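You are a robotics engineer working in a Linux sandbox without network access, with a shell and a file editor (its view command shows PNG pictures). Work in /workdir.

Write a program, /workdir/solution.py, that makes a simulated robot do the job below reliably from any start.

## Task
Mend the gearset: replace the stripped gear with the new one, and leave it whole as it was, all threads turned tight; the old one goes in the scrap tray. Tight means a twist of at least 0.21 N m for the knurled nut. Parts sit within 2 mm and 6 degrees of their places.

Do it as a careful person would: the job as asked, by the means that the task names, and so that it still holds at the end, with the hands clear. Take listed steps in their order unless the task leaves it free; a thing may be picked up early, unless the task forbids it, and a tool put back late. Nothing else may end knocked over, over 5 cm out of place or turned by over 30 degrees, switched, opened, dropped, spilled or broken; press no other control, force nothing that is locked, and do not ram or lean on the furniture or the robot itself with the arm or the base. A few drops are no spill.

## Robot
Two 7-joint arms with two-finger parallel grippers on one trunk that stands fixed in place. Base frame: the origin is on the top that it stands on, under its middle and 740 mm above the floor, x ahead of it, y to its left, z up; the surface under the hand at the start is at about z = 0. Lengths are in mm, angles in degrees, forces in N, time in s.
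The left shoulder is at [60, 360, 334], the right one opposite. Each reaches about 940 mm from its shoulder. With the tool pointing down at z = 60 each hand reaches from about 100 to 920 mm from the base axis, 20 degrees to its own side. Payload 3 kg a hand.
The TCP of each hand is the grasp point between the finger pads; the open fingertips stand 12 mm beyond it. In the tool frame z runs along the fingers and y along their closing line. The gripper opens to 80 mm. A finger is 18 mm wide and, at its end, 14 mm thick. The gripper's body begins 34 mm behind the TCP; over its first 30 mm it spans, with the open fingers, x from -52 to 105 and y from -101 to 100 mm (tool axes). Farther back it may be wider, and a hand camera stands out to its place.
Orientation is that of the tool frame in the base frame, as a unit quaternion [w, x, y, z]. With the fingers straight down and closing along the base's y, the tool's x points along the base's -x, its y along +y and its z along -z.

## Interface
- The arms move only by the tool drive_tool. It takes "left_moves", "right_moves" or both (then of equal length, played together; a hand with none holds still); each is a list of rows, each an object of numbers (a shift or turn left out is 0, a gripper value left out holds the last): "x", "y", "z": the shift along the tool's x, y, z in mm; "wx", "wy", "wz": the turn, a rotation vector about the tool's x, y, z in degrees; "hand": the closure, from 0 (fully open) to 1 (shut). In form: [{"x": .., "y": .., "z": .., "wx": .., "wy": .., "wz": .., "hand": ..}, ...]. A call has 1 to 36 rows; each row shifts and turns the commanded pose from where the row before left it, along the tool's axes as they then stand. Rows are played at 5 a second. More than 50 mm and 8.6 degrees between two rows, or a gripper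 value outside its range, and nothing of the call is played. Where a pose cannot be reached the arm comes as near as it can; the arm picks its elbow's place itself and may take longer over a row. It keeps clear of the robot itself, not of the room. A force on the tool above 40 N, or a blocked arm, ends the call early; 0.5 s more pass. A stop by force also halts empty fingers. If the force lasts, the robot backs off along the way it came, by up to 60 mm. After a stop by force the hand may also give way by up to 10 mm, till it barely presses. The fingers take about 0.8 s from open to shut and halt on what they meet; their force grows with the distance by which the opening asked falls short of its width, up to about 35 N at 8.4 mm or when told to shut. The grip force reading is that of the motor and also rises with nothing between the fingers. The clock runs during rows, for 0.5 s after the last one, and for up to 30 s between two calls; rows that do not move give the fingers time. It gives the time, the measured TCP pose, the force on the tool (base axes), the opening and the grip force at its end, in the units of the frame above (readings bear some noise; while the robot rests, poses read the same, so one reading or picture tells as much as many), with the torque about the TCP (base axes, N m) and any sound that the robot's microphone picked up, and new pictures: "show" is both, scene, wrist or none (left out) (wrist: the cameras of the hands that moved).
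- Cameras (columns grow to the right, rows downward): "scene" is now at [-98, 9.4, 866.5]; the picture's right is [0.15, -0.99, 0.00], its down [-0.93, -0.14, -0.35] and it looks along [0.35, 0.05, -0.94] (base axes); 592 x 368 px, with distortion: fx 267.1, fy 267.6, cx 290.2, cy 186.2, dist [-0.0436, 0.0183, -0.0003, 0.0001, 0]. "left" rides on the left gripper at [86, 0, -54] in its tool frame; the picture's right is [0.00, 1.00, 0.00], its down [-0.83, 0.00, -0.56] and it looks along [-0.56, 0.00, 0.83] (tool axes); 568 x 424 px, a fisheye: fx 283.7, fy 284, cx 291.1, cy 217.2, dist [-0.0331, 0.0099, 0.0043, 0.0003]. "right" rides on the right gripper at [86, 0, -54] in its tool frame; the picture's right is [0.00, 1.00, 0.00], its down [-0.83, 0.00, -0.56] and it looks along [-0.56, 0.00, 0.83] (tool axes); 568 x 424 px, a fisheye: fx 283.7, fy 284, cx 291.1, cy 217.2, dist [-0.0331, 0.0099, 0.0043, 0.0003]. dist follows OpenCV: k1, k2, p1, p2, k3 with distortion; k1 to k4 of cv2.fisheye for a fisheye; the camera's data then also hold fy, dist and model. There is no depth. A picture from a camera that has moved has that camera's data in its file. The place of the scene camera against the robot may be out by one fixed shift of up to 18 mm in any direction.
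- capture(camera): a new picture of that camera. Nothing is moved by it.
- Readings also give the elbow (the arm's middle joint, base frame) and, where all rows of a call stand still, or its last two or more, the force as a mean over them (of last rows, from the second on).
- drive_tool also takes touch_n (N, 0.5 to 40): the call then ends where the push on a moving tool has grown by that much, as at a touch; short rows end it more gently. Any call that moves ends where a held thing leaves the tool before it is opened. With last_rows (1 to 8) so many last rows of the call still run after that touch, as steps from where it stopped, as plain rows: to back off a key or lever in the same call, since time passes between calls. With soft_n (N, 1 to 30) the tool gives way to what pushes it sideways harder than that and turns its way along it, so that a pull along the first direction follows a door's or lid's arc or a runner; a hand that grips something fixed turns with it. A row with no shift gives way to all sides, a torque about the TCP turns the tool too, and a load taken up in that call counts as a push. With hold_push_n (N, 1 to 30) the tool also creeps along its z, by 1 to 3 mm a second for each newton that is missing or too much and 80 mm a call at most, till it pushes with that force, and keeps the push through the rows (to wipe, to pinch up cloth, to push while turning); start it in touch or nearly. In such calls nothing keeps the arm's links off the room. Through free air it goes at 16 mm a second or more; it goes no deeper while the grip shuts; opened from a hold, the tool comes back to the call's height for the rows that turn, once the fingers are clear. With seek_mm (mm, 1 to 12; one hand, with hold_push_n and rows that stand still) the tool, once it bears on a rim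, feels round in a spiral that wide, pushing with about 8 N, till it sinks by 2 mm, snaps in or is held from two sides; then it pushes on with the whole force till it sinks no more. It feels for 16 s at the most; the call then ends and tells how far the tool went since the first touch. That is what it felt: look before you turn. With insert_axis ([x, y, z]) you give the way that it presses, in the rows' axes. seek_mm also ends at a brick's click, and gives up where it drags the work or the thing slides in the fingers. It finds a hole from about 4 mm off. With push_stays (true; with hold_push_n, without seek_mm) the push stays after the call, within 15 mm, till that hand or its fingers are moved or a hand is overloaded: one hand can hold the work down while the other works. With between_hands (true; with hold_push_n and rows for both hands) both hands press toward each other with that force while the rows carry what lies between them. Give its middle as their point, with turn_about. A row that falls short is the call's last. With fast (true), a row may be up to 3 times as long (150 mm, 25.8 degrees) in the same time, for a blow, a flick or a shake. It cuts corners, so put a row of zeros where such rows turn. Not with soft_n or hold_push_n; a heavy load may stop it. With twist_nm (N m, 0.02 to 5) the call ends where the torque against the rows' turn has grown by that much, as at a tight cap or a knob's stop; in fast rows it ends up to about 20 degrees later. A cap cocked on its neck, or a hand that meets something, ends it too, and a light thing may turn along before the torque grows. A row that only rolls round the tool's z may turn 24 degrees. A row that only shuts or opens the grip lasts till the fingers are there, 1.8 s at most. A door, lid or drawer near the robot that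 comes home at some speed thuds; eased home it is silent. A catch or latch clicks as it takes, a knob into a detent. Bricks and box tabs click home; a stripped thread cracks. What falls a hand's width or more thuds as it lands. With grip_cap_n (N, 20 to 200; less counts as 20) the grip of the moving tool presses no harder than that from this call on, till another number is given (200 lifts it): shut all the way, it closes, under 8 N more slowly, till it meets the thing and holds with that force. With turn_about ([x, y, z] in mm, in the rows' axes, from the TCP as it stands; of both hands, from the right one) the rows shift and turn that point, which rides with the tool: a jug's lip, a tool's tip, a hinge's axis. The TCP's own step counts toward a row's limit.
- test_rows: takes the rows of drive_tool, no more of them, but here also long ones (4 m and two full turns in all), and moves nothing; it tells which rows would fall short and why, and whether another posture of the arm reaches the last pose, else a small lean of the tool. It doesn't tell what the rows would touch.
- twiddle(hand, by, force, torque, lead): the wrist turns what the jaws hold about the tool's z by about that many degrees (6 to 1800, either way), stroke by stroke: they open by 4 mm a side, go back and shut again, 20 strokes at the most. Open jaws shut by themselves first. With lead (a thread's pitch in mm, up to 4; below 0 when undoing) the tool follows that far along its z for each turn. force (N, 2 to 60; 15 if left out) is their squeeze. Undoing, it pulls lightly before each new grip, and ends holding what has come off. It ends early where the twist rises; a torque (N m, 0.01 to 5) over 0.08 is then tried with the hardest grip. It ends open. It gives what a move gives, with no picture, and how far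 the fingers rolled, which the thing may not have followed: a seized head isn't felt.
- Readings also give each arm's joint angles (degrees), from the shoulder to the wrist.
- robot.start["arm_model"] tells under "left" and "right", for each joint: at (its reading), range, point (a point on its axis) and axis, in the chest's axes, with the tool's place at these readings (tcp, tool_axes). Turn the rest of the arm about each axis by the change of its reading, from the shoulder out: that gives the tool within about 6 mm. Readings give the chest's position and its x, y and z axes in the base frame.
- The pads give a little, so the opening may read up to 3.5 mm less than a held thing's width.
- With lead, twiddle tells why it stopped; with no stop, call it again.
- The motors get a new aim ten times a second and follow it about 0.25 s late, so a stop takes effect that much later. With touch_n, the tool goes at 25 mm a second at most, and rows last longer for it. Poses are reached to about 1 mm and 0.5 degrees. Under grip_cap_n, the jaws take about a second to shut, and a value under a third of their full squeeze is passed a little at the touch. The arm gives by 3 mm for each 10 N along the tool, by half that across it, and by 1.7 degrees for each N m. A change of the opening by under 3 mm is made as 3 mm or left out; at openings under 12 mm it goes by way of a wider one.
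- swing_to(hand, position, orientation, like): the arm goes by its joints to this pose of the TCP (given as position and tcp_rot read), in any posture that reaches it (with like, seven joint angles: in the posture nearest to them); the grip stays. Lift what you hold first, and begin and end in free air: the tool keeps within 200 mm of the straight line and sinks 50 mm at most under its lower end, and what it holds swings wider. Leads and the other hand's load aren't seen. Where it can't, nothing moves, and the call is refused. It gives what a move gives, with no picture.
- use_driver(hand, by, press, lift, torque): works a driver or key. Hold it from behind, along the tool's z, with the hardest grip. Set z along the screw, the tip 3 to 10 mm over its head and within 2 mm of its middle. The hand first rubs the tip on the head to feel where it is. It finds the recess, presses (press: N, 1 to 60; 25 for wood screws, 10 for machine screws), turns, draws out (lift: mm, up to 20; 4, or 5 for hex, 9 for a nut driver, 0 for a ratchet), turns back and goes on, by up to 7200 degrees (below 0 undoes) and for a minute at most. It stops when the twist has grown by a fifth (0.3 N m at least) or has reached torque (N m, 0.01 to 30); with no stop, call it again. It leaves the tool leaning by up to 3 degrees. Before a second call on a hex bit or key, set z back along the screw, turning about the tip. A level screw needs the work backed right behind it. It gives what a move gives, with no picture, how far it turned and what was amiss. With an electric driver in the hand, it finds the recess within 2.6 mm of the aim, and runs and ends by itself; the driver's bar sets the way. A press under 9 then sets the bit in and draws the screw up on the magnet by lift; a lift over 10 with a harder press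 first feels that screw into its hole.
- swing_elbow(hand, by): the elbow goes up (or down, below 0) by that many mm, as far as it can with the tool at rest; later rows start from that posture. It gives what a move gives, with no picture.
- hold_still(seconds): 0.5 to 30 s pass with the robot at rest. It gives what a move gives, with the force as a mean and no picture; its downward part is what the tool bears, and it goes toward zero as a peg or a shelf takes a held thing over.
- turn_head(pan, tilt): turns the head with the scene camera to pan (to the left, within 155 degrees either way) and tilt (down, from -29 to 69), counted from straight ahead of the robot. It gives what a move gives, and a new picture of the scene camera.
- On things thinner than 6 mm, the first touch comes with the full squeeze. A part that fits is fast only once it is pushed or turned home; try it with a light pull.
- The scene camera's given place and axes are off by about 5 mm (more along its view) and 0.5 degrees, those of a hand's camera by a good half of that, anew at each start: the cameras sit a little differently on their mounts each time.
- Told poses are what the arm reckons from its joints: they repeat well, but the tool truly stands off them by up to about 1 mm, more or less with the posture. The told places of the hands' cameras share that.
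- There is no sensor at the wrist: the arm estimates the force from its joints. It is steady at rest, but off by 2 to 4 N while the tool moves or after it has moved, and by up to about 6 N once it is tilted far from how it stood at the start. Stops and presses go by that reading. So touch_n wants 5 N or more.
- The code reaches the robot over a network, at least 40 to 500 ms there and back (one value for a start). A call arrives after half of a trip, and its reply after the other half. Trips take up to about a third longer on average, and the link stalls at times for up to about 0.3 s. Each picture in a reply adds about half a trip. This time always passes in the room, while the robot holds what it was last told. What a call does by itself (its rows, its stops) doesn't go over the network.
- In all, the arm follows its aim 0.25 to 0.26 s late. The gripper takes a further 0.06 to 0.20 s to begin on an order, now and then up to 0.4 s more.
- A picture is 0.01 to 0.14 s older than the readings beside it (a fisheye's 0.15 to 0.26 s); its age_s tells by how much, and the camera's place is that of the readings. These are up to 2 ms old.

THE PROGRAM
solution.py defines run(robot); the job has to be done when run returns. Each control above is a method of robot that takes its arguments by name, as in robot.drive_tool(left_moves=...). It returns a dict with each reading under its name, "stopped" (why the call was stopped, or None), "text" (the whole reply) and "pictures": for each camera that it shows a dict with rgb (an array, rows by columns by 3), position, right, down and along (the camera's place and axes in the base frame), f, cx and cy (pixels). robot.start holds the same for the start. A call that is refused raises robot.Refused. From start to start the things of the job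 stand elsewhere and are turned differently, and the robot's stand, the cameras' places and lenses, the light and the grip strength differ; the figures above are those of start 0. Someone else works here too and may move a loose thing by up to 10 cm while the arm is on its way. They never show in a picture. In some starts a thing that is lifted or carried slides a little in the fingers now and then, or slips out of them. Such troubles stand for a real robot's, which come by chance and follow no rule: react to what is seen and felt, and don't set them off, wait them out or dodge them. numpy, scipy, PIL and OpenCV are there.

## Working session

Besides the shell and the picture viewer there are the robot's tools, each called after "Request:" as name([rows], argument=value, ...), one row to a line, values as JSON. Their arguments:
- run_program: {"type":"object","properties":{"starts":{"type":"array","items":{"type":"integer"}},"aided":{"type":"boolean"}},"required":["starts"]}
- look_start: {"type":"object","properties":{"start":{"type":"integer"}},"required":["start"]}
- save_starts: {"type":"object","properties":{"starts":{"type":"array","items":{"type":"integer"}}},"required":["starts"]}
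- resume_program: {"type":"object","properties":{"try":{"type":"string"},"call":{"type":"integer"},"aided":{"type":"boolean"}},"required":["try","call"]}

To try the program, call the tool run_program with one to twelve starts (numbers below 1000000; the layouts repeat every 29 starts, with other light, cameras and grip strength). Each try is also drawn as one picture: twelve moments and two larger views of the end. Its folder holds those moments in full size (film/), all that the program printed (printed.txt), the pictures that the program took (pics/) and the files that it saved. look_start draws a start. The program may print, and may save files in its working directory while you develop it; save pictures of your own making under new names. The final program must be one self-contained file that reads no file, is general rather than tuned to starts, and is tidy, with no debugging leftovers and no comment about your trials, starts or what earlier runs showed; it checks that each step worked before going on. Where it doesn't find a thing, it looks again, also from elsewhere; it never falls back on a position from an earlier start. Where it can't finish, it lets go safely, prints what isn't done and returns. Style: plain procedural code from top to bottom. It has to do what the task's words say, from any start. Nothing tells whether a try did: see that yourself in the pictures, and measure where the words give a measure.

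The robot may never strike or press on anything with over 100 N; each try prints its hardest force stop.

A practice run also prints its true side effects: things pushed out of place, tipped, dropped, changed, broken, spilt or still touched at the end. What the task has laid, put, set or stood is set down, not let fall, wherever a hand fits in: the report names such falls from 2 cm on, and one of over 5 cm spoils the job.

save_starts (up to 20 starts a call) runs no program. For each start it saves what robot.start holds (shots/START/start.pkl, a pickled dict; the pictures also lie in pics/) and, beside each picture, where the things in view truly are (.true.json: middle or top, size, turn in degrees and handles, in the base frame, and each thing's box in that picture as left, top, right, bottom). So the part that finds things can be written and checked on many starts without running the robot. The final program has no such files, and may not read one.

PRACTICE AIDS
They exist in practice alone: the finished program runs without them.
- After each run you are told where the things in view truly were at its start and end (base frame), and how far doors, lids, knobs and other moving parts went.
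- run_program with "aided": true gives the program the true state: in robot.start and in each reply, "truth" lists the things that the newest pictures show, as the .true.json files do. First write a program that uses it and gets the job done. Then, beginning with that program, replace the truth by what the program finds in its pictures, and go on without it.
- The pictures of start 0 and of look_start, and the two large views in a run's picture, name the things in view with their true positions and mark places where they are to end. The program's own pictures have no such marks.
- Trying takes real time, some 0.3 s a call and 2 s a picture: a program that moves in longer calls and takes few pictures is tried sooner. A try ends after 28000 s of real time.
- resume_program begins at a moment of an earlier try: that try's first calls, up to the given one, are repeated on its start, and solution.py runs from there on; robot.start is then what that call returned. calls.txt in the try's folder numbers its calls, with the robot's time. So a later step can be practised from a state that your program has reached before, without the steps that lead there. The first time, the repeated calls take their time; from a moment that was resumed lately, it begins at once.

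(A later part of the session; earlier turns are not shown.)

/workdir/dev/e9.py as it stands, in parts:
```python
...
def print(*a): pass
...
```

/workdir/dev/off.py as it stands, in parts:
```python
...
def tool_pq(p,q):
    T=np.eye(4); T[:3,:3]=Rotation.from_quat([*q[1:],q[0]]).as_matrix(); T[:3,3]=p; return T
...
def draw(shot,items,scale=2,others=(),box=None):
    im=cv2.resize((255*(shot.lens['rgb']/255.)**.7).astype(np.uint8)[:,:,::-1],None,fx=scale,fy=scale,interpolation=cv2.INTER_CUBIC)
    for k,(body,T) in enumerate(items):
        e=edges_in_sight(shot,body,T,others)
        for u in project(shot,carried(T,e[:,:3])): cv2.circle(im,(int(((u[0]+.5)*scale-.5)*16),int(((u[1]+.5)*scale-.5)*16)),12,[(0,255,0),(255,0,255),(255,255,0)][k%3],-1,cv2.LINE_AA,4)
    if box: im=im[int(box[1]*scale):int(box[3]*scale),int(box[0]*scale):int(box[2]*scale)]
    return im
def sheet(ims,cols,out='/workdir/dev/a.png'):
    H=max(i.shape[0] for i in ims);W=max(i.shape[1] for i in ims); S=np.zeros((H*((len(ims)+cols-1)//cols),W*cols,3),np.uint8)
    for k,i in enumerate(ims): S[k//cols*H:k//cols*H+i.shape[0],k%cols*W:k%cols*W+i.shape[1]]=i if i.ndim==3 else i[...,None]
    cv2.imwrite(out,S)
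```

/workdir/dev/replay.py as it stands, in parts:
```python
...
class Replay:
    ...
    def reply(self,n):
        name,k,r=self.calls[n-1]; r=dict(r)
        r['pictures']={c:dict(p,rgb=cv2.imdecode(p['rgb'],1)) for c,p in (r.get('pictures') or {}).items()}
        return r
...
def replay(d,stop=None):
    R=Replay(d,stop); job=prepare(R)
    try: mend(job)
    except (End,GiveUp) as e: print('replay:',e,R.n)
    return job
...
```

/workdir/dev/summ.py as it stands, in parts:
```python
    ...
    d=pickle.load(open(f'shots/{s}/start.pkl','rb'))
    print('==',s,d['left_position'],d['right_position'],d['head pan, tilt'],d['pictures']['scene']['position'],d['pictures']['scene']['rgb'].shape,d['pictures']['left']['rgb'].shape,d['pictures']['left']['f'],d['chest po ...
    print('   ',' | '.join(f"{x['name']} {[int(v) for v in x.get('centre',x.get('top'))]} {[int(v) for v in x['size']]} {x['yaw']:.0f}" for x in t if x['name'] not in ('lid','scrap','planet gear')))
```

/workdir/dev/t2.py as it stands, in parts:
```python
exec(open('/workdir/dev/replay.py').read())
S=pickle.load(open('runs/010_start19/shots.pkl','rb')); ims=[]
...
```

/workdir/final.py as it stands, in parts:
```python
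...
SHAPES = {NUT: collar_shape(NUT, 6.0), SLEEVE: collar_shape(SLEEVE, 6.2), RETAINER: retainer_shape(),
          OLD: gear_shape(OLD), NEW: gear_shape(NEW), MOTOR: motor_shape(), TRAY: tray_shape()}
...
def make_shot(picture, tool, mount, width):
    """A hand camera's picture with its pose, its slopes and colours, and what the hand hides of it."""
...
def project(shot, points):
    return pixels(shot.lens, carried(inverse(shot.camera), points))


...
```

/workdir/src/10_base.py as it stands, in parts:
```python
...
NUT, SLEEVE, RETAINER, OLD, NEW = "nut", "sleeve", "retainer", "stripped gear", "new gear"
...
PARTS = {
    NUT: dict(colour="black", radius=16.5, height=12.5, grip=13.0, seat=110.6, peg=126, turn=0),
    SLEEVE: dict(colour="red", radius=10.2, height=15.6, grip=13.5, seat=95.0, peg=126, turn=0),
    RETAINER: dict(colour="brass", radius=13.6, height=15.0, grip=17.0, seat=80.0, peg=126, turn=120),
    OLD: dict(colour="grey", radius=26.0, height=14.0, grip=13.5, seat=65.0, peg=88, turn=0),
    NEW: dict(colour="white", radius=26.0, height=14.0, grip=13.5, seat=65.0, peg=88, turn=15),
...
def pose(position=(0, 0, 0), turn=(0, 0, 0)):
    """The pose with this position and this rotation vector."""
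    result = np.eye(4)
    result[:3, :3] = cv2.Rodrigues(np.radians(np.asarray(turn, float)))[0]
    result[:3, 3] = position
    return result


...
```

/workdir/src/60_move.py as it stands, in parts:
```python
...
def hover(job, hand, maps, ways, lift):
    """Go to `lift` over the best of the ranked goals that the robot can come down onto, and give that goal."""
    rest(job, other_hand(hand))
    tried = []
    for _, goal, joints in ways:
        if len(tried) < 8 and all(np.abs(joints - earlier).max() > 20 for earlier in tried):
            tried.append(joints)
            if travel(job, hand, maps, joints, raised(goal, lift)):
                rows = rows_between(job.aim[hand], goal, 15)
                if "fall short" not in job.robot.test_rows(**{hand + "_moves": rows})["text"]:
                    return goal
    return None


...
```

Request:
run_program(starts=[19,0,3,7], aided=true)

```text
start 19: the program ran to its end; ended at 547 s after 361 calls; force stops 0; side effects: none; picture: runs/013_start19/film.png
truly, at the start (base frame, mm): new gear middle [365.0, -45.0, 7.0], turned -161.0 degrees; planet gear middle [263.0, -71.0, 72.0], turned -90.0 degrees; planet gear middle [263.0, -9.0, 72.0], turned -90.0 degrees; retainer plate middle [236.0, -40.0, 87.0], turned -90.0 degrees; knurled nut middle [245.0, -40.0, 117.0], turned -90.0 degrees; stripped gear middle [209.0, -40.0, 72.0], turned -90.0 degrees; scrap top [283.0, 183.0, 4.0], turned -110.0 degrees; lid middle [690.0, 320.0, 153.0], turned -90.0 degrees; lubricant can middle [690.0, 320.0, 81.0], turned -90.0 degrees; gear leaflet middle [538.0, 59.0, 133.0], turned -89.0 degrees
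truly, at the end (base frame, mm): new gear middle [97.0, -25.0, 7.0], turned 67.0 degrees; planet gear middle [263.0, -71.0, 72.0], turned -90.0 degrees; planet gear middle [263.0, -9.0, 72.0], turned -90.0 degrees; retainer plate middle [330.0, -190.0, 8.0], turned -90.0 degrees; spacer sleeve middle [239.0, -209.0, 8.0], turned -75.0 degrees; knurled nut middle [119.0, -150.0, 7.0], turned -105.0 degrees; stripped gear middle [283.0, 183.0, 11.0], turned -135.0 degrees; scrap top [283.0, 183.0, 4.0], turned -110.0 degrees; scrap tray middle [283.0, 183.0, 14.0], turned -110.0 degrees; gear leaflet middle [538.0, 59.0, 133.0], turned -89.0 degrees; enamel mug middle [235.0, -410.0, 40.0], turned -177.0 degrees; yellow parts bin middle [620.0, -510.0, 63.0], turned -87.0 degrees
insert new gear 17.8 [1.9, 1.4, 1.2] | insert new gear 15.0 [1.1, 1.1, 1.6] | insert new gear 17.5 [-3.0, 2.3, 3.7] | insert new gear 18.1 [2.4, 3.6, 2.6] | insert new gear 15.4 [0.6, 0.1, 0.8] | insert new gear 14.4 [1.1, 1.1, 0.9] | insert new gear 18.1 [0.4, 1.7, 1.3] | insert new gear 18.5 [2.4, 1.6, -0.1] | Setback: the new gear is not where it was | Not done: the new gear was not found cpu 56

start 0: the program ran to its end; ended at 352 s after 230 calls; force stops 0; side effects: none; picture: runs/013_start0/film.png
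truly, at the start (base frame, mm): new gear middle [113.0, -166.0, 7.0], turned -23.0 degrees; planet gear middle [263.0, 29.0, 72.0], turned -90.0 degrees; planet gear middle [263.0, 91.0, 72.0], turned -90.0 degrees; retainer plate middle [236.0, 60.0, 87.0], turned -90.0 degrees; spacer sleeve middle [245.0, 60.0, 103.0], turned -90.0 degrees; knurled nut middle [245.0, 60.0, 117.0], turned -90.0 degrees; stripped gear middle [209.0, 60.0, 72.0], turned -90.0 degrees; scrap top [267.0, 249.0, 4.0], turned -62.0 degrees; lid middle [690.0, 420.0, 153.0], turned -90.0 degrees; gear leaflet middle [560.0, 32.0, 133.0], turned -98.0 degrees; lubricant can middle [690.0, 420.0, 81.0], turned -90.0 degrees; scrap tray middle [267.0, 249.0, 14.0], turned -62.0 degrees; yellow parts bin middle [620.0, -410.0, 63.0], turned -87.0 degrees
truly, at the end (base frame, mm): new gear middle [113.0, -166.0, 7.0], turned -23.0 degrees; planet gear middle [263.0, 29.0, 72.0], turned -90.0 degrees; planet gear middle [263.0, 91.0, 72.0], turned -90.0 degrees; retainer plate middle [125.0, 178.0, 8.0], turned 149.0 degrees; spacer sleeve middle [380.0, 150.0, 8.0], turned -90.0 degrees; knurled nut middle [340.0, -70.0, 7.0], turned -141.0 degrees; stripped gear middle [361.0, 69.0, 7.0], turned -120.0 degrees; scrap top [267.0, 250.0, 4.0], turned -62.0 degrees; gear leaflet middle [560.0, 32.0, 133.0], turned -98.0 degrees; scrap tray middle [267.0, 250.0, 14.0], turned -62.0 degrees; lid middle [690.0, 420.0, 153.0], turned -90.0 degrees; enamel mug middle [235.0, -310.0, 40.0], turned -177.0 degrees; lubricant can middle [690.0, 420.0, 81.0], turned -90.0 degrees
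Setback: something is in the way under the stripped gear | Setback: something is in the way under the stripped gear | CRASH 453, in bring
    move(job, name)
    ~~~~^^^^^^^^^^^
  File "solution.py", line 1281, in scrap
    spans = {hand: np.linalg.norm(job.arms[hand].point[0, :2] - job.poses[TRAY][:2, 3]) for hand in HANDS}
                                                                ~~~~~~~~~^^^^^^
KeyError: 'tray'
 cpu 42

start 3: the program ran to its end; ended at 549 s after 311 calls; force stops 0; side effects: none; picture: runs/013_start3/film.png
truly, at the start (base frame, mm): new gear middle [312.0, -197.0, 7.0], turned 161.0 degrees; planet gear middle [263.0, -71.0, 72.0], turned -90.0 degrees; planet gear middle [263.0, -9.0, 72.0], turned -90.0 degrees; retainer plate middle [236.0, -40.0, 87.0], turned -90.0 degrees; spacer sleeve middle [245.0, -40.0, 103.0], turned -90.0 degrees; knurled nut middle [245.0, -40.0, 117.0], turned -90.0 degrees; stripped gear middle [209.0, -40.0, 72.0], turned -90.0 degrees; scrap top [186.0, 132.0, 4.0], turned -91.0 degrees; gear leaflet middle [565.0, -33.0, 133.0], turned -73.0 degrees; lid middle [690.0, 320.0, 153.0], turned -90.0 degrees; yellow parts bin middle [620.0, -510.0, 63.0], turned -87.0 degrees; lubricant can middle [690.0, 320.0, 81.0], turned -90.0 degrees; enamel mug middle [235.0, -410.0, 40.0], turned -177.0 degrees
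truly, at the end (base frame, mm): new gear middle [209.0, -40.0, 72.0], turned 75.0 degrees; planet gear middle [263.0, -71.0, 72.0], turned -90.0 degrees; planet gear middle [263.0, -9.0, 72.0], turned -90.0 degrees; retainer plate middle [236.0, -40.0, 87.0], turned -90.0 degrees; spacer sleeve middle [245.0, -40.0, 103.0], turned -97.0 degrees; knurled nut middle [264.0, -73.0, 89.0], turned 158.0 degrees; stripped gear middle [186.0, 133.0, 11.0], turned 60.0 degrees; scrap top [186.0, 132.0, 4.0], turned -91.0 degrees; scrap tray middle [186.0, 132.0, 14.0], turned -91.0 degrees; gear leaflet middle [565.0, -33.0, 133.0], turned -73.0 degrees; enamel mug middle [235.0, -410.0, 40.0], turned -177.0 degrees; yellow parts bin middle [620.0, -510.0, 63.0], turned -87.0 degrees
insert new gear 19.3 [0.6, 0.1, -0.9] | insert new gear 21.8 [-0.3, -0.1, 1.9] | insert retainer 43.4 [0.7, 0.0, -0.5] | insert sleeve 29.0 [-0.3, -0.4, 1.3] | insert nut 12.7 [0.1, -0.6, 1.2] | Setback: the fingers did not close on the nut | Setback: the nut is not where it was | Not done: the nut was not found cpu 52

start 7: the program ran to its end; ended at 371 s after 221 calls; force stops 0; side effects: none; picture: runs/013_start7/film.png
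truly, at the start (base frame, mm): new gear middle [326.0, -153.0, 7.0], turned -55.0 degrees; planet gear middle [263.0, -71.0, 72.0], turned -90.0 degrees; planet gear middle [263.0, -9.0, 72.0], turned -90.0 degrees; retainer plate middle [236.0, -40.0, 87.0], turned -90.0 degrees; spacer sleeve middle [245.0, -40.0, 103.0], turned -90.0 degrees; knurled nut middle [245.0, -40.0, 117.0], turned -90.0 degrees; stripped gear middle [209.0, -40.0, 72.0], turned -90.0 degrees; scrap top [275.0, 179.0, 4.0], turned -91.0 degrees; lid middle [690.0, 320.0, 153.0], turned -90.0 degrees; lubricant can middle [690.0, 320.0, 81.0], turned -90.0 degrees; gear leaflet middle [546.0, 16.0, 133.0], turned -105.0 degrees; yellow parts bin middle [620.0, -510.0, 63.0], turned -87.0 degrees; enamel mug middle [235.0, -410.0, 40.0], turned -177.0 degrees
truly, at the end (base frame, mm): new gear middle [207.0, -48.0, 87.0], turned -28.0 degrees; planet gear middle [263.0, -71.0, 72.0], turned -90.0 degrees; planet gear middle [263.0, -9.0, 72.0], turned -90.0 degrees; retainer plate middle [356.0, 62.0, 8.0], turned -30.0 degrees; spacer sleeve middle [159.0, -189.0, 8.0], turned -91.0 degrees; knurled nut middle [240.0, -210.0, 7.0], turned -77.0 degrees; stripped gear middle [274.0, 170.0, 11.0], turned -120.0 degrees; scrap top [275.0, 179.0, 4.0], turned -91.0 degrees; scrap tray middle [275.0, 179.0, 14.0], turned -91.0 degrees; gear leaflet middle [546.0, 16.0, 133.0], turned -105.0 degrees; enamel mug middle [235.0, -410.0, 40.0], turned -177.0 degrees; yellow parts bin middle [620.0, -510.0, 63.0], turned -87.0 degrees
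insert new gear 16.9 [-5.6, -1.8, 1.6] | Setback: the new gear is not where it was | Not done: the new gear was not found cpu 37
```

```bash
cd /workdir; cat > dev/lg.sh <<'EOF'
#!/bin/bash
# lg.sh run pattern before after
grep -E -B${3:-3} -A${4:-3} "$2" /workdir/runs/$1/log.txt | sed -E 's/ j=\[[^]]*\]//; s/stopped in row ([0-9]+) \([a-z]+ hand\): the force on the tool changed.*/TOUCH r\1/; s/ like_off=[0-9]+//; s/, /,/g; s/\.0\b//g' | cut -c1-${5:-200}
EOF
chmod +x dev/lg.sh; dev/lg.sh 013_start3 "## insert" 14 6 | grep -v "rank\|swing" | head -120
```

```text
207 drive l t=394 p=[208.4,-39.9,155.9] w=50.6 F=[-1,-0,-0] {'show': 'wrist'} 
   > measure_hold new gear m=0.39 [-1.6,0.2,14.1] axis [-2.7,-0.9] world [206.9,-40.2,141.8] yaw -59.4 tilt 3 true ([208,-40,150],90,0)
   > register [244.9,-39.9,0.3] yaw 0 tilt 0.1 m=0.65
   > tooth_phase -0.1
208 drive l t=396 p=[211.1,-39.1,156.5] w=50.6 F=[1,-2,1]  
209 drive l t=398 p=[210.9,-39.4,109.8] w=50.6 F=[-1,-0,0] {'touch_n': 10} 
210 drive l t=400 p=[211,-39.4,110] w=50.6 F=[-1,-0,0] {'show': 'wrist'} 
   > measure_hold new gear m=0.30 [-2.5,-0,15] axis [-0.9,-0.5] world [207.9,-39.6,95.1] yaw -59.6 tilt 1.7 true ([211,-39,104],90,3)
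   > register [244.6,-39.8,-0.3] yaw 0.1 tilt 0 m=0.52
   > tooth_phase 0.1
211 drive l t=401 p=[211,-39.4,106.7] w=50.6 F=[1,-0,0]  
212 drive l t=404 p=[211.7,-39.6,98.9] w=50.6 F=[1,0,-1] {'touch_n': 8} TOUCH r7
## insert new gear 19.3 [0.6,0.1,-0.9]
213 drive l t=404 p=[211.6,-39.6,99] w=50.6 F=[0,-0,-1] {'show': 'wrist'} 
214 drive l t=406 p=[211.6,-39.5,98.9] w=69.6 F=[0,-0,-1]  
215 drive l t=408 p=[210.8,-38.9,156.4] w=69.6 F=[0,-1,0]  
216 drive l t=409 p=[210.9,-39.1,156.5] w=69.6 F=[0,-1,0] {'show': 'wrist'} 
   > register [244.6,-39.7,-0.1] yaw -0 tilt 0.1 m=0.62
   > best_fit new gear m=0.24 [208.6,-39.8,80.8] yaw 0.5 tilt 0.3 true ([211,-38,89],95,31)
--
228 drive l t=426 p=[208.5,-39.9,155.4] w=51.2 F=[-0,1,-0] {'show': 'wrist'} 
   > measure_hold new gear m=0.08 [0.5,0,13.1] axis [0.1,-0.1] world [209.1,-39.9,142.3] yaw 0.2 tilt 0.2 true ([212,-39,151],95,32)
   > register [244.7,-40,0.2] yaw 0 tilt 0.1 m=0.63
   > tooth_phase 0
229 drive l t=428 p=[208.5,-39.9,155.4] w=51.2 F=[-0,0,-0]  
230 drive l t=430 p=[207.8,-40.2,109] w=51.2 F=[0,1,1] {'touch_n': 10} 
231 drive l t=431 p=[207.7,-40.1,109] w=51.2 F=[0,1,1] {'show': 'wrist'} 
   > measure_hold new gear m=0.05 [0.5,0,13.1] axis [0.1,-0.1] world [208.3,-40.1,95.9] yaw 0.2 tilt 0.2 true ([211,-40,104],95,32)
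   > register [244.6,-39.9,-0.4] yaw 0.1 tilt 0 m=0.50
   > tooth_phase 0.1
232 drive l t=433 p=[207.8,-40.3,104.7] w=51.2 F=[-0,1,1]  
233 drive l t=434 p=[208.1,-40.2,99.5] w=51.2 F=[-0,-0,2] {'touch_n': 8} TOUCH r5
## insert new gear 21.8 [-0.3,-0.1,1.9]
234 drive l t=436 p=[208.1,-40.2,99.5] w=51.2 F=[-0,0,2] {'show': 'wrist'} 
235 drive l t=437 p=[208.1,-40.2,99.4] w=70 F=[-0,-0,2]  
236 drive l t=439 p=[207.6,-40.1,154.5] w=70 F=[0,-1,-0]  
237 drive l t=440 p=[207.8,-40,154.8] w=70 F=[-0,-1,-0] {'show': 'wrist'} 
   > register [244.7,-40.1,0] yaw 0 tilt 0.1 m=0.62
   > best_fit new gear m=0.61 [208.6,-40.2,64.8] yaw -0.2 tilt 0.2 true ([209,-40,72],75,0)
--
246 drive l t=454 p=[379.9,-149.6,16.7] w=27.4 F=[-0,0,0]  
247 drive l t=456 p=[380.4,-149,76.2] w=27.4 F=[-1,-0,-1]  
250 drive l t=460 p=[244.7,-40,159.2] w=27.4 F=[0,0,-1] {'show': 'wrist'} 
   > measure_hold retainer m=0.62 [-0.3,0,17.3] axis [-0.2,-0.1] world [244.4,-40,141.9] yaw 0.3 tilt 0.2 true ([236,-40,150],-90,0)
   > register [245,-40,-0.1] yaw 0.1 tilt 0 m=0.67
251 drive l t=461 p=[245.5,-40.1,159.2] w=27.4 F=[1,-0,0]  
252 drive l t=462 p=[245.5,-40,151] w=27.4 F=[0,-1,0] {'touch_n': 10} 
253 drive l t=463 p=[245.5,-40,151.1] w=27.4 F=[0,-1,0] {'show': 'wrist'} 
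   > measure_hold retainer m=0.62 [-0.4,0.1,17.3] axis [-0.2,-0.2] world [245.1,-40.1,133.8] yaw 0.2 tilt 0.3 true ([237,-40,142],-90,0)
   > register [245,-39.9,-0] yaw -0 tilt 0.1 m=0.68
254 drive l t=465 p=[245.5,-40,147] w=27.4 F=[-0,-1,1]  
255 drive l t=467 p=[245.2,-39.8,140.7] w=27.4 F=[1,0,-0] {'touch_n': 8} TOUCH r6
## insert retainer 43.4 [0.7,0,-0.5]
256 drive l t=468 p=[245.1,-39.9,140.8] w=27.4 F=[1,0,-0] {'show': 'wrist'} 
257 drive l t=470 p=[245.1,-39.9,140.8] w=45.4 F=[1,-0,0]  
258 drive l t=471 p=[244.9,-39.5,159] w=45.4 F=[-1,0,0]  
259 drive l t=472 p=[244.9,-39.7,159.5] w=45.4 F=[-0,0,0] {'show': 'wrist'} 
   > register [245.1,-40,0.2] yaw -0 tilt 0 m=0.59
   > best_fit retainer m=0.68 [245.1,-39.9,79.7] yaw 0.2 tilt 0.3 true ([236,-40,87],-90,0)
--
267 drive l t=485 p=[220,-211.4,13.8] w=19.6 F=[0,-0,2]  
268 drive l t=487 p=[220.5,-210.9,72.9] w=19.6 F=[1,0,0]  
271 drive l t=491 p=[245.4,-40.1,156] w=19.6 F=[0,-1,0] {'show': 'wrist'} 
   > measure_hold sleeve m=0.53 [-0.6,0,14.4] axis [1,0] world [244.7,-39.7,141.6] yaw -15.2 tilt 1.6 true ([246,-40,150],-105,0)
   > register [245.1,-40,-0] yaw -0 tilt 0 m=0.64
272 drive l t=493 p=[245.1,-39.5,156.9] w=19.6 F=[0,-1,0]  
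273 drive l t=494 p=[245.2,-39.5,148.5] w=19.6 F=[-1,-0,1] {'touch_n': 10} 
274 drive l t=495 p=[245.2,-39.5,148.6] w=19.6 F=[-1,-0,1] {'show': 'wrist'} 
   > measure_hold sleeve m=0.52 [-0.6,-0,14.4] axis [1.1,0] world [244.9,-39.3,134.2] yaw -15.1 tilt 0.1 true ([246,-40,143],-105,1)
   > register [245.2,-39.6,0] yaw 0 tilt 0 m=0.63
275 drive l t=496 p=[245.4,-39.5,144.4] w=19.6 F=[-0,-1,1]  
276 drive l t=498 p=[245.4,-40.1,138.4] w=19.6 F=[-0,-0,1] {'touch_n': 8} TOUCH r6
## insert sleeve 29 [-0.3,-0.4,1.3]
277 drive l t=500 p=[245.4,-40.1,138.3] w=19.6 F=[0,-0,1] {'show': 'wrist'} 
278 drive l t=501 p=[245.4,-40.1,138.3] w=38.6 F=[0,-1,1]  
279 drive l t=502 p=[245.2,-39.4,156.6] w=38.6 F=[0,-0,-0]  
280 drive l t=503 p=[245.1,-39.5,156.5] w=38.6 F=[0,-0,-0] {'show': 'wrist'} 
   > register [245,-39.8,0.1] yaw 0.1 tilt 0 m=0.57
   > best_fit sleeve m=0.46 [245,-39.8,95.3] yaw 0.1 tilt 0.3 true ([245,-40,103],-97,0)
--
290 drive l t=520 p=[119.6,-149.1,73.4] w=32.6 F=[-0,-1,-0]  
294 drive l t=525 p=[245.2,-39.4,155.3] w=32.6 F=[-0,-0,-0] {'show': 'wrist'} 
   > measure_hold nut m=0.43 [-3.6,0,15] axis [-1.9,0] world [243.4,-36.3,140.3] yaw 14.9 tilt 2.1 true ([245,-40,148],-90,0)
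   > register [245.2,-39.8,0] yaw -0 tilt 0 m=0.57
295 drive l t=526 p=[247,-43.6,156.9] w=32.6 F=[-0,-0,0]  
296 drive l t=527 p=[247.2,-43,148.8] w=32.6 F=[-0,-0,-1] {'touch_n': 10} 
297 drive l t=528 p=[247.1,-43.1,149] w=32.6 F=[-0,-0,-1] {'show': 'wrist'} 
   > measure_hold nut m=0.42 [-5,0,15.9] axis [-0.2,0.2] world [244.3,-38.4,133.3] yaw 15 tilt 1.8 true ([247,-43,142],-90,2)
   > register [245,-39.7,-0.1] yaw 0.1 tilt 0 m=0.60
298 drive l t=530 p=[247.8,-43.8,145.9] w=32.6 F=[-1,-0,-1]  
299 drive l t=532 p=[248.1,-44,139.1] w=32.6 F=[0,-1,1] {'touch_n': 8} TOUCH r7
## insert nut 12.7 [0.1,-0.6,1.2]
300 drive l t=533 p=[248.1,-44,139.1] w=32.6 F=[0,-1,1] {'show': 'wrist'} 
301 drive l t=535 p=[246.8,-44.2,138.8] w=32.6 F=[-0,-1,-1]  
302 drive l t=536 p=[246.9,-44.1,138.7] w=43.6 F=[-0,-0,-1]  
303 drive l t=539 p=[247.9,-43.9,138.3] w=43.6 F=[-0,-0,0]  
304 drive l t=540 p=[244.3,-39.5,139.4] w=43.6 F=[0,-0,0]  
305 drive l t=541 p=[244.5,-39.5,139.1] w=0 F=[-0,-1,1]  
```

```bash
cd /workdir; cat > dev/t1.py <<'EOF'
exec(open('/workdir/dev/replay.py').read())
job=replay('013_start3',70); R=Replay('013_start3'); ims=[]
for n,name,yaw in ((207,NEW,0),(250,RETAINER,0),(271,SLEEVE,0),(294,NUT,0)):
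    a=R.reply(n); T=tool_pq(a['left_position'],a['left_tcp_rot']); sh=make_shot(a['pictures']['left'],T,job.mounts['left'],a['left_gripper_width'])
    F=pose((T@pose((0,0,PARTS[name]['grip'])))[:3,3])
    ims.append(draw(sh,[],3,box=(180,120,400,340))); ims.append(draw(sh,[(SHAPES[name],F)],3,box=(180,120,400,340)))
sheet(ims[:4],2); sheet(ims[4:],2,'dev/b.png')
EOF
python dev/t1.py
```

```text
replay: end 70
```

View /workdir/dev/a.png

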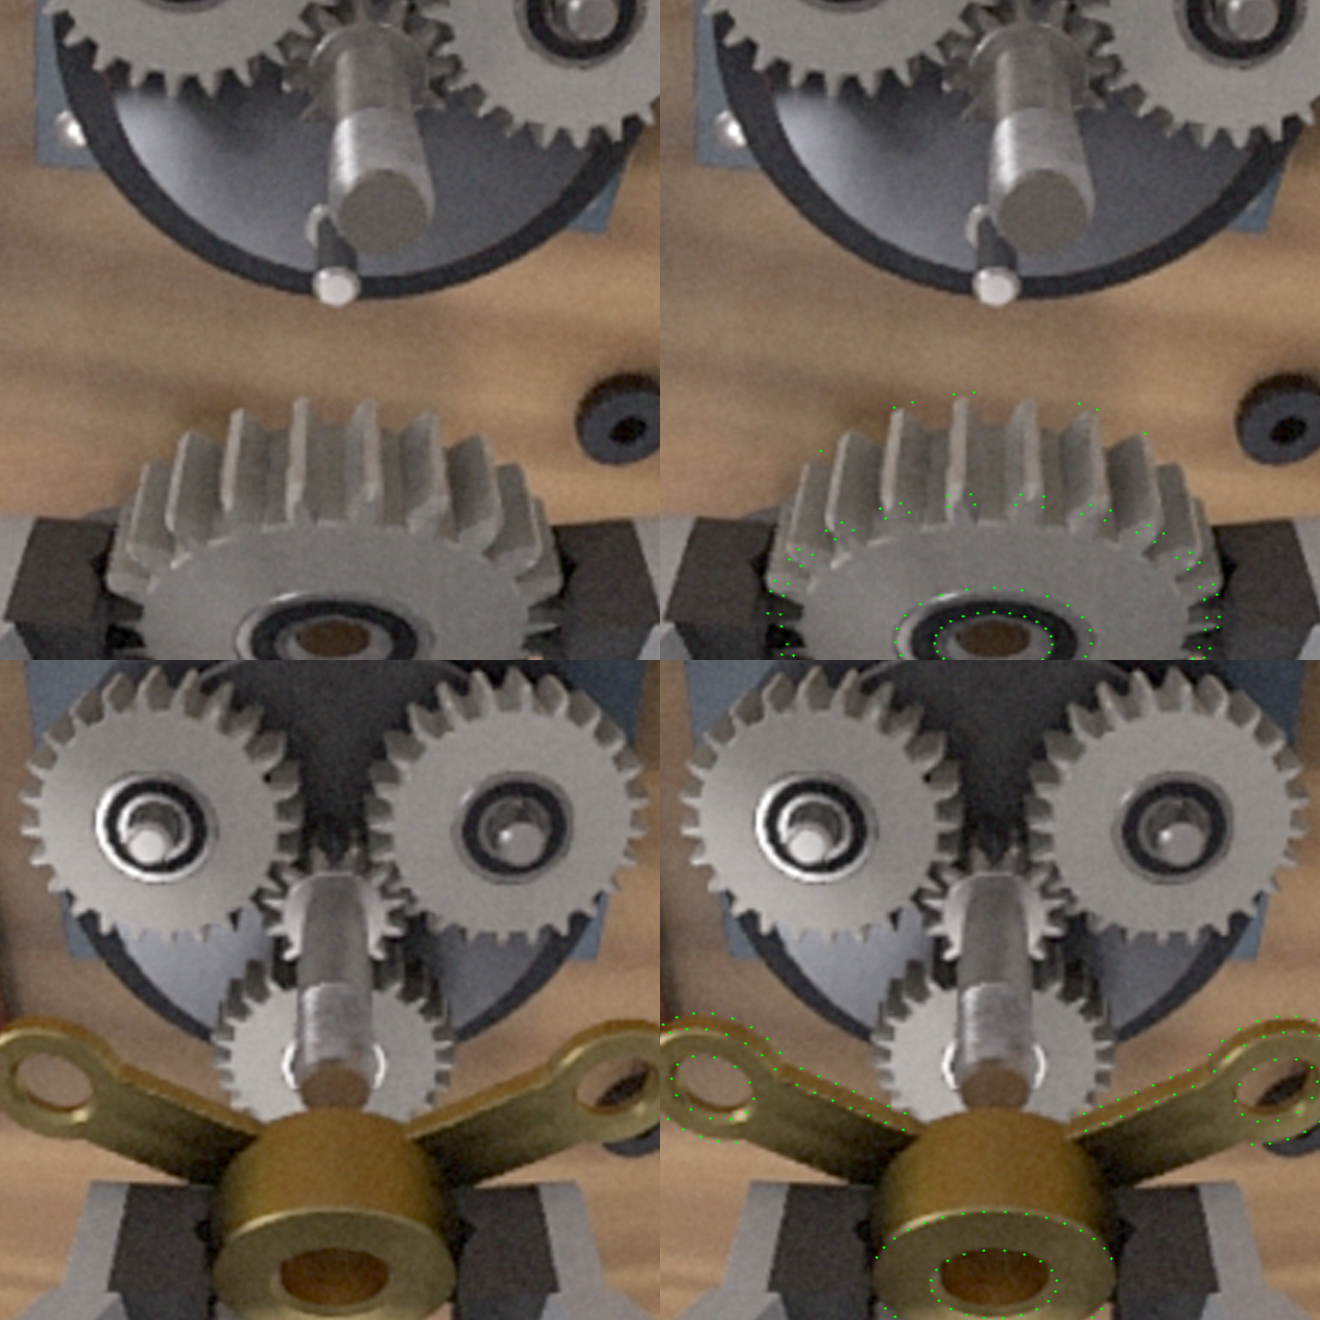

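View /workdir/dev/b.png

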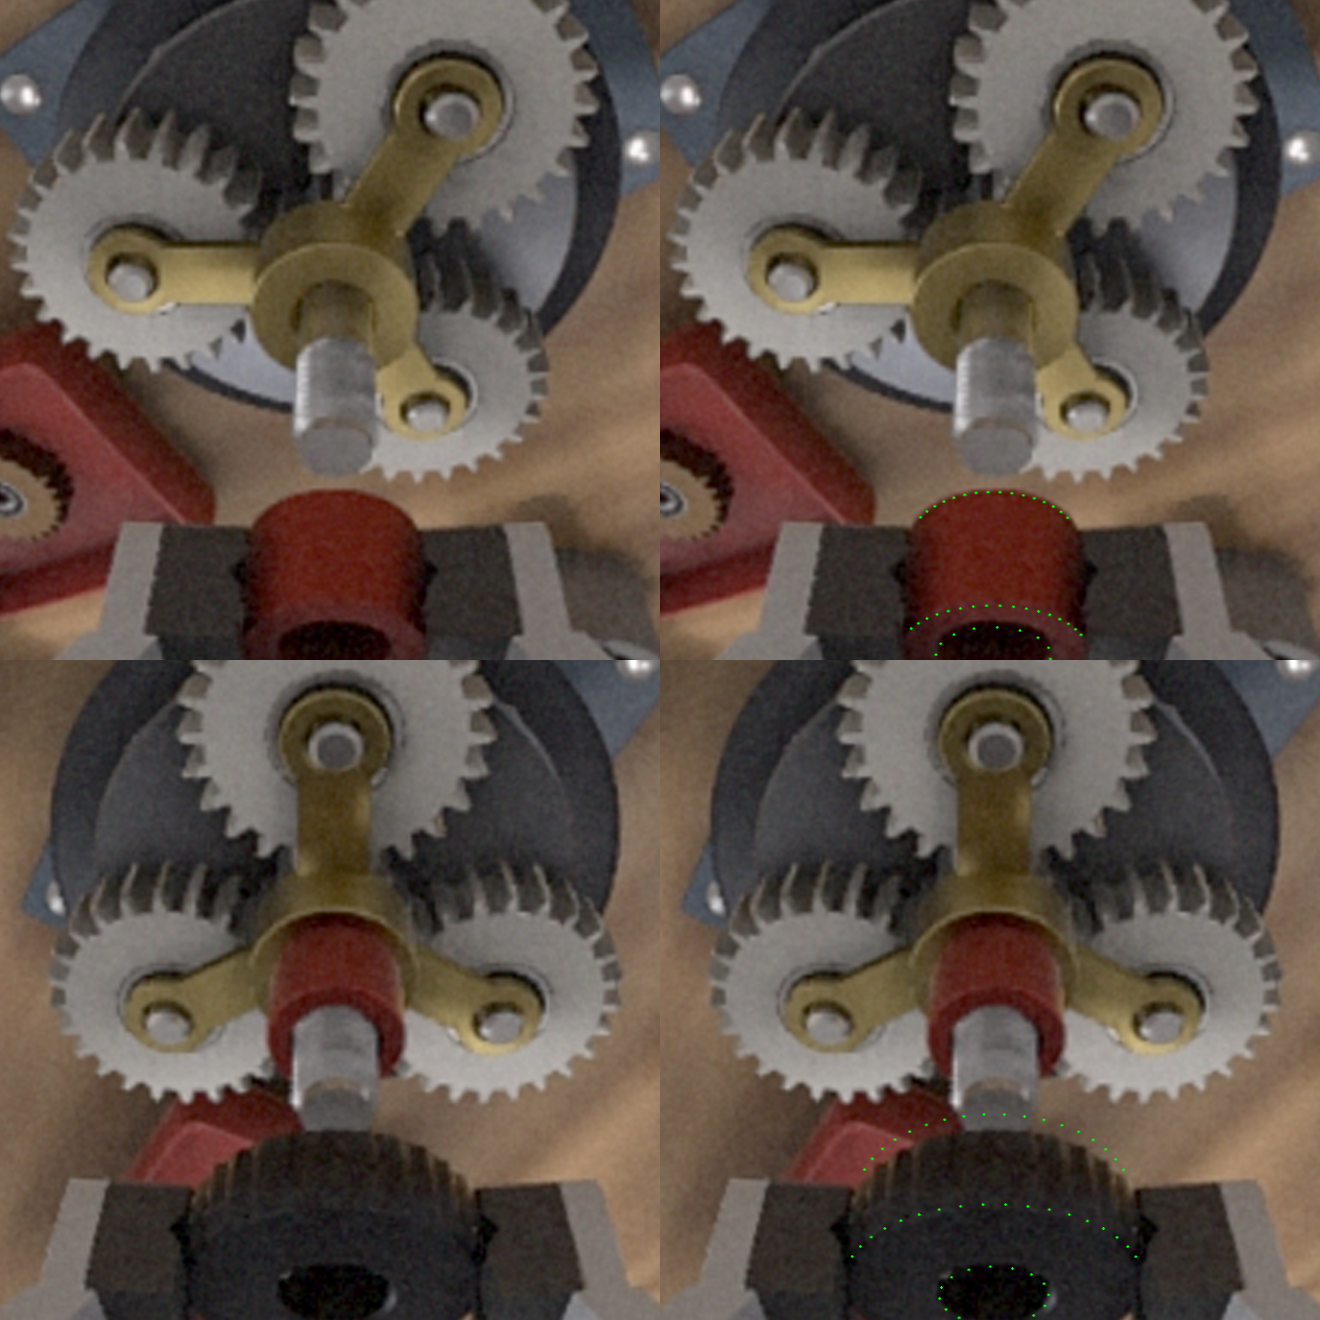

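```bash
cd /workdir; grep -n "best_fit nut" -B1 runs/013_start3/log.txt runs/013_start7/log.txt runs/013_start0/log.txt| grep -v "^--" | cut -c1-150; cat > dev/t1.py <<'EOF'
exec(open('/workdir/dev/replay.py').read())
job=replay('013_start3',70); R=Replay('013_start3'); ims=[]
for n in range(30,312):
    if R.calls[n-1][0]=='test_rows' or isinstance(R.calls[n-1][2],tuple) or 'left' not in (R.calls[n-1][2].get('pictures') or {}): continue
    a=R.reply(n); T=tool_pq(a['left_position'],a['left_tcp_rot']); sh=make_shot(a['pictures']['left'],T,job.mounts['left'],a['left_gripper_width'])
    t=[t for t in a['truth'] if t['name']=='knurled nut']
    if not t: continue
    c=np.array(t[0]['centre']); u=project(sh,c[None])[0]; d=c-sh.camera[:3,3]; el=np.degrees(np.arctan2(-d[2],np.hypot(*d[:2])))
    if np.linalg.norm(d)<190 and 50<u[1]<370 and 50<u[0]<510:
        print(n,c,round(el),round(np.linalg.norm(d)),t[0]['tilt']); im=a['pictures']['left']['rgb'][int(u[1])-50:int(u[1])+50,int(u[0])-55:int(u[0])+55,::-1]
        ims.append(cv2.resize((255*(im/255.)**.5).astype(np.uint8),None,fx=4,fy=4,interpolation=cv2.INTER_CUBIC))
sheet(ims[:9],3)
EOF
python dev/t1.py
```

```text
runs/013_start3/log.txt-57-   > register [245.0, -39.7, -0.1] yaw 0.1 tilt 0.0 m=0.45
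runs/013_start3/log.txt:58:   > best_fit nut m=0.45 [245.0, -39.8, 110.4] yaw 0.1 tilt 0.2 true ([245.0, -40.0, 117.0], -90.0, 0)
runs/013_start3/log.txt-153-141 drive l t=280 p=[120.3, -149.7, 73.4] w=50.8 F=[0.0, 0.0, 0.0] j=[79, 21, 3, 134, -2, 24, -4] {'show': 'wrist'} 
runs/013_start3/log.txt:154:   > best_fit nut m=0.45 [119.5, -149.8, 0.1] yaw 150.1 tilt 0.0 true ([119.0, -150.0, 7.0], -105.0, 0)
runs/013_start3/log.txt:155:   > best_fit nut m=0.46 [119.5, -149.7, 0.1] yaw -0.0 tilt 0.0 true ([119.0, -150.0, 7.0], -105.0, 0)
runs/013_start3/log.txt-360-285 drive l t=512 p=[119.3, -149.4, 73.5] w=50.6 F=[1.0, 0.0, 1.0] j=[84, 21, 0, 134, 0, 23, -171] {'show': 'wrist'} 
runs/013_start3/log.txt:361:   > best_fit nut m=0.45 [119.9, -149.7, 0.2] yaw -0.0 tilt 0.0 true ([119.0, -150.0, 7.0], -105.0, 0)
runs/013_start3/log.txt:362:   > best_fit nut m=0.45 [119.9, -149.7, 0.2] yaw -0.0 tilt 0.0 true ([119.0, -150.0, 7.0], -105.0, 0)
runs/013_start3/log.txt-396-   > register [245.3, -40.2, 0.0] yaw 0.0 tilt 0.0 m=0.52
runs/013_start3/log.txt:397:   > best_fit nut m=0.09 [245.2, -40.2, 112.7] yaw 0.0 tilt 0.1 true ([264.0, -73.0, 89.0], 158.0, 179)
runs/013_start7/log.txt-58-   > register [244.9, -39.9, -0.4] yaw 0.2 tilt 0.0 m=0.44
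runs/013_start7/log.txt:59:   > best_fit nut m=0.44 [244.9, -39.9, 110.2] yaw 0.2 tilt 0.2 true ([245.0, -40.0, 117.0], -90.0, 0)
runs/013_start7/log.txt-153-141 drive l t=254 p=[240.1, -210.1, 73.7] w=50.7 F=[-3.0, 0.0, 1.0] j=[71, 31, 1, 116, 0, 32, 12] {'show': 'wrist'} 
runs/013_start7/log.txt:154:   > best_fit nut m=0.43 [240.2, -210.5, 0.1] yaw 179.9 tilt 0.0 true ([240.0, -210.0, 7.0], -77.0, 0)
runs/013_start7/log.txt:155:   > best_fit nut m=0.43 [240.2, -210.5, 0.1] yaw -0.0 tilt 0.0 true ([240.0, -210.0, 7.0], -77.0, 0)
runs/013_start0/log.txt-57-   > register [244.1, 59.7, -0.2] yaw 0.3 tilt 0.1 m=0.48
runs/013_start0/log.txt:58:   > best_fit nut m=0.45 [244.2, 59.8, 110.4] yaw 0.3 tilt 0.3 true ([245.0, 60.0, 117.0], -90.0, 0)
runs/013_start0/log.txt-160-148 drive r t=245 p=[339.7, -70.4, 73.7] w=50.9 F=[0.0, -1.0, 0.0] j=[45, 10, 0, 155, 0, 14, -133] {'show': 'wrist'} 
runs/013_start0/log.txt:161:   > best_fit nut m=0.42 [338.2, -69.8, -0.1] yaw -59.9 tilt 0.0 true ([340.0, -70.0, 7.0], -141.0, 0)
runs/013_start0/log.txt:162:   > best_fit nut m=0.42 [338.1, -69.7, -0.1] yaw 0.0 tilt 0.0 true ([340.0, -70.0, 7.0], -141.0, 0)
replay: end 70
34 [245. -40. 117.] 51 169 0
38 [245. -40. 117.] 50 139 0
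42 [245. -40. 117.] 50 139 0
46 [245. -40. 117.] 48 121 0
141 [ 119. -150.    7.] 56 143 0
158 [ 119. -150.    7.] 49 156 0
285 [ 119. -150.    7.] 56 143 0
294 [245. -40. 148.] 37 99 0
297 [247. -43. 142.] 34 99 2
300 [248. -44. 132.] 36 99 1
311 [264. -73.  89.] 47 171 179
```

View /workdir/dev/a.png

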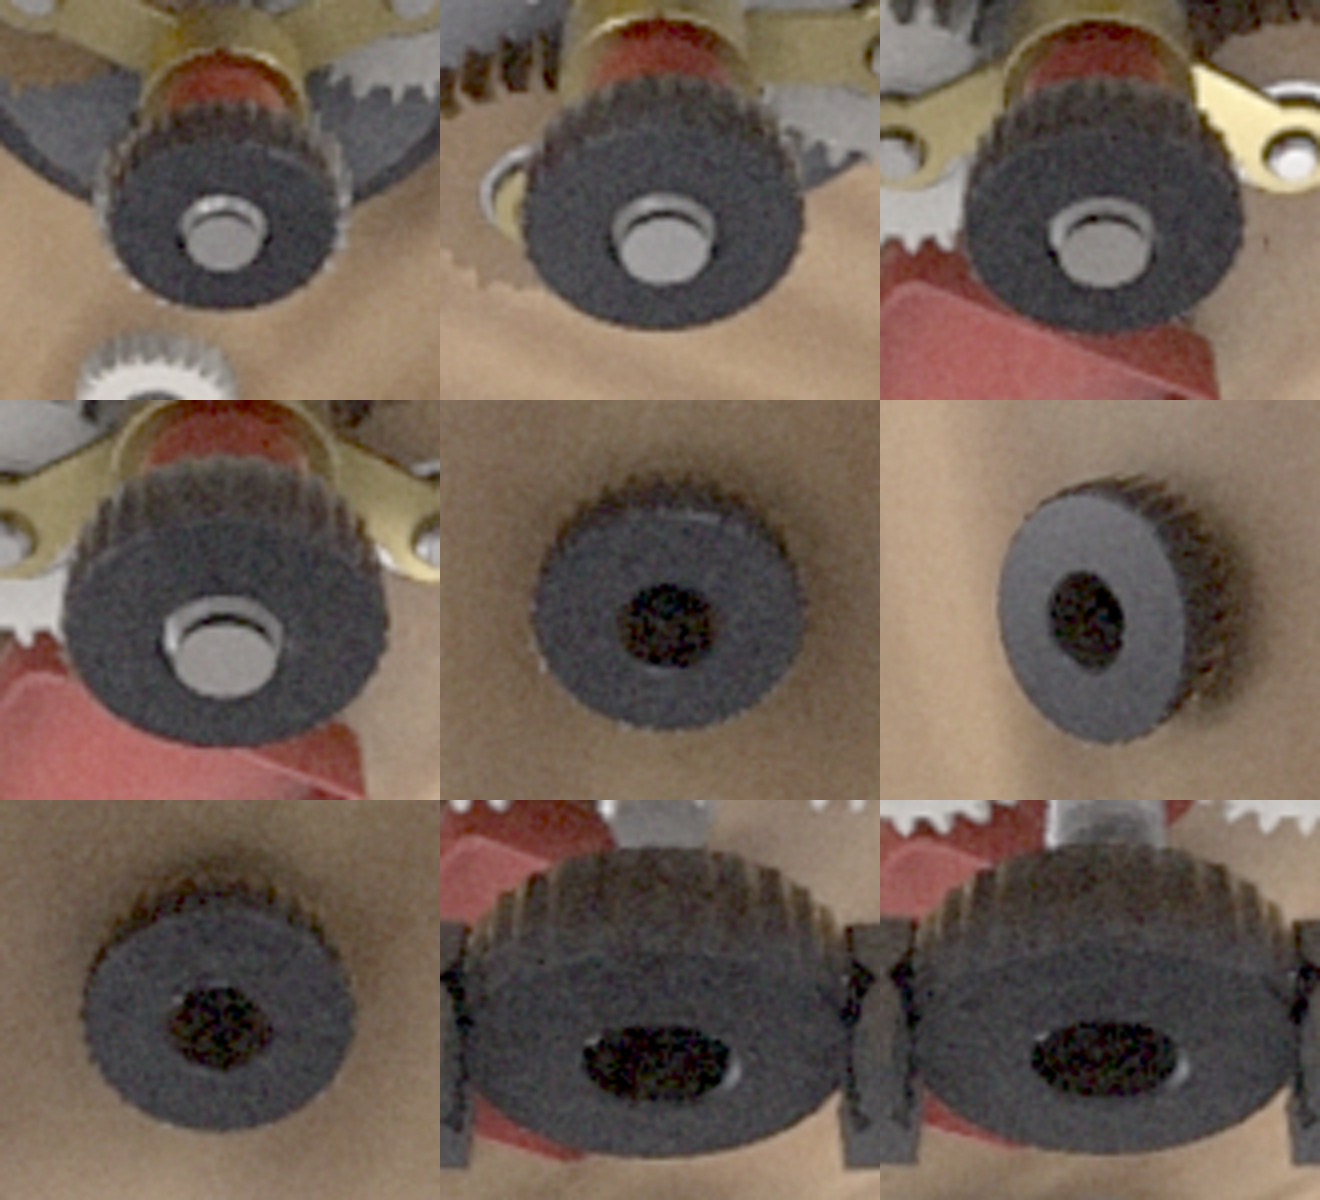

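```bash
cd /workdir; sed -i 's/sheet(ims\[:9\],3)/sheet([cv2.resize(ims[-1],None,fx=1.5,fy=1.5),draw(sh,[],1.5)],2)/' dev/t1.py; python dev/t1.py >/dev/null
```

```text
(no output)
```

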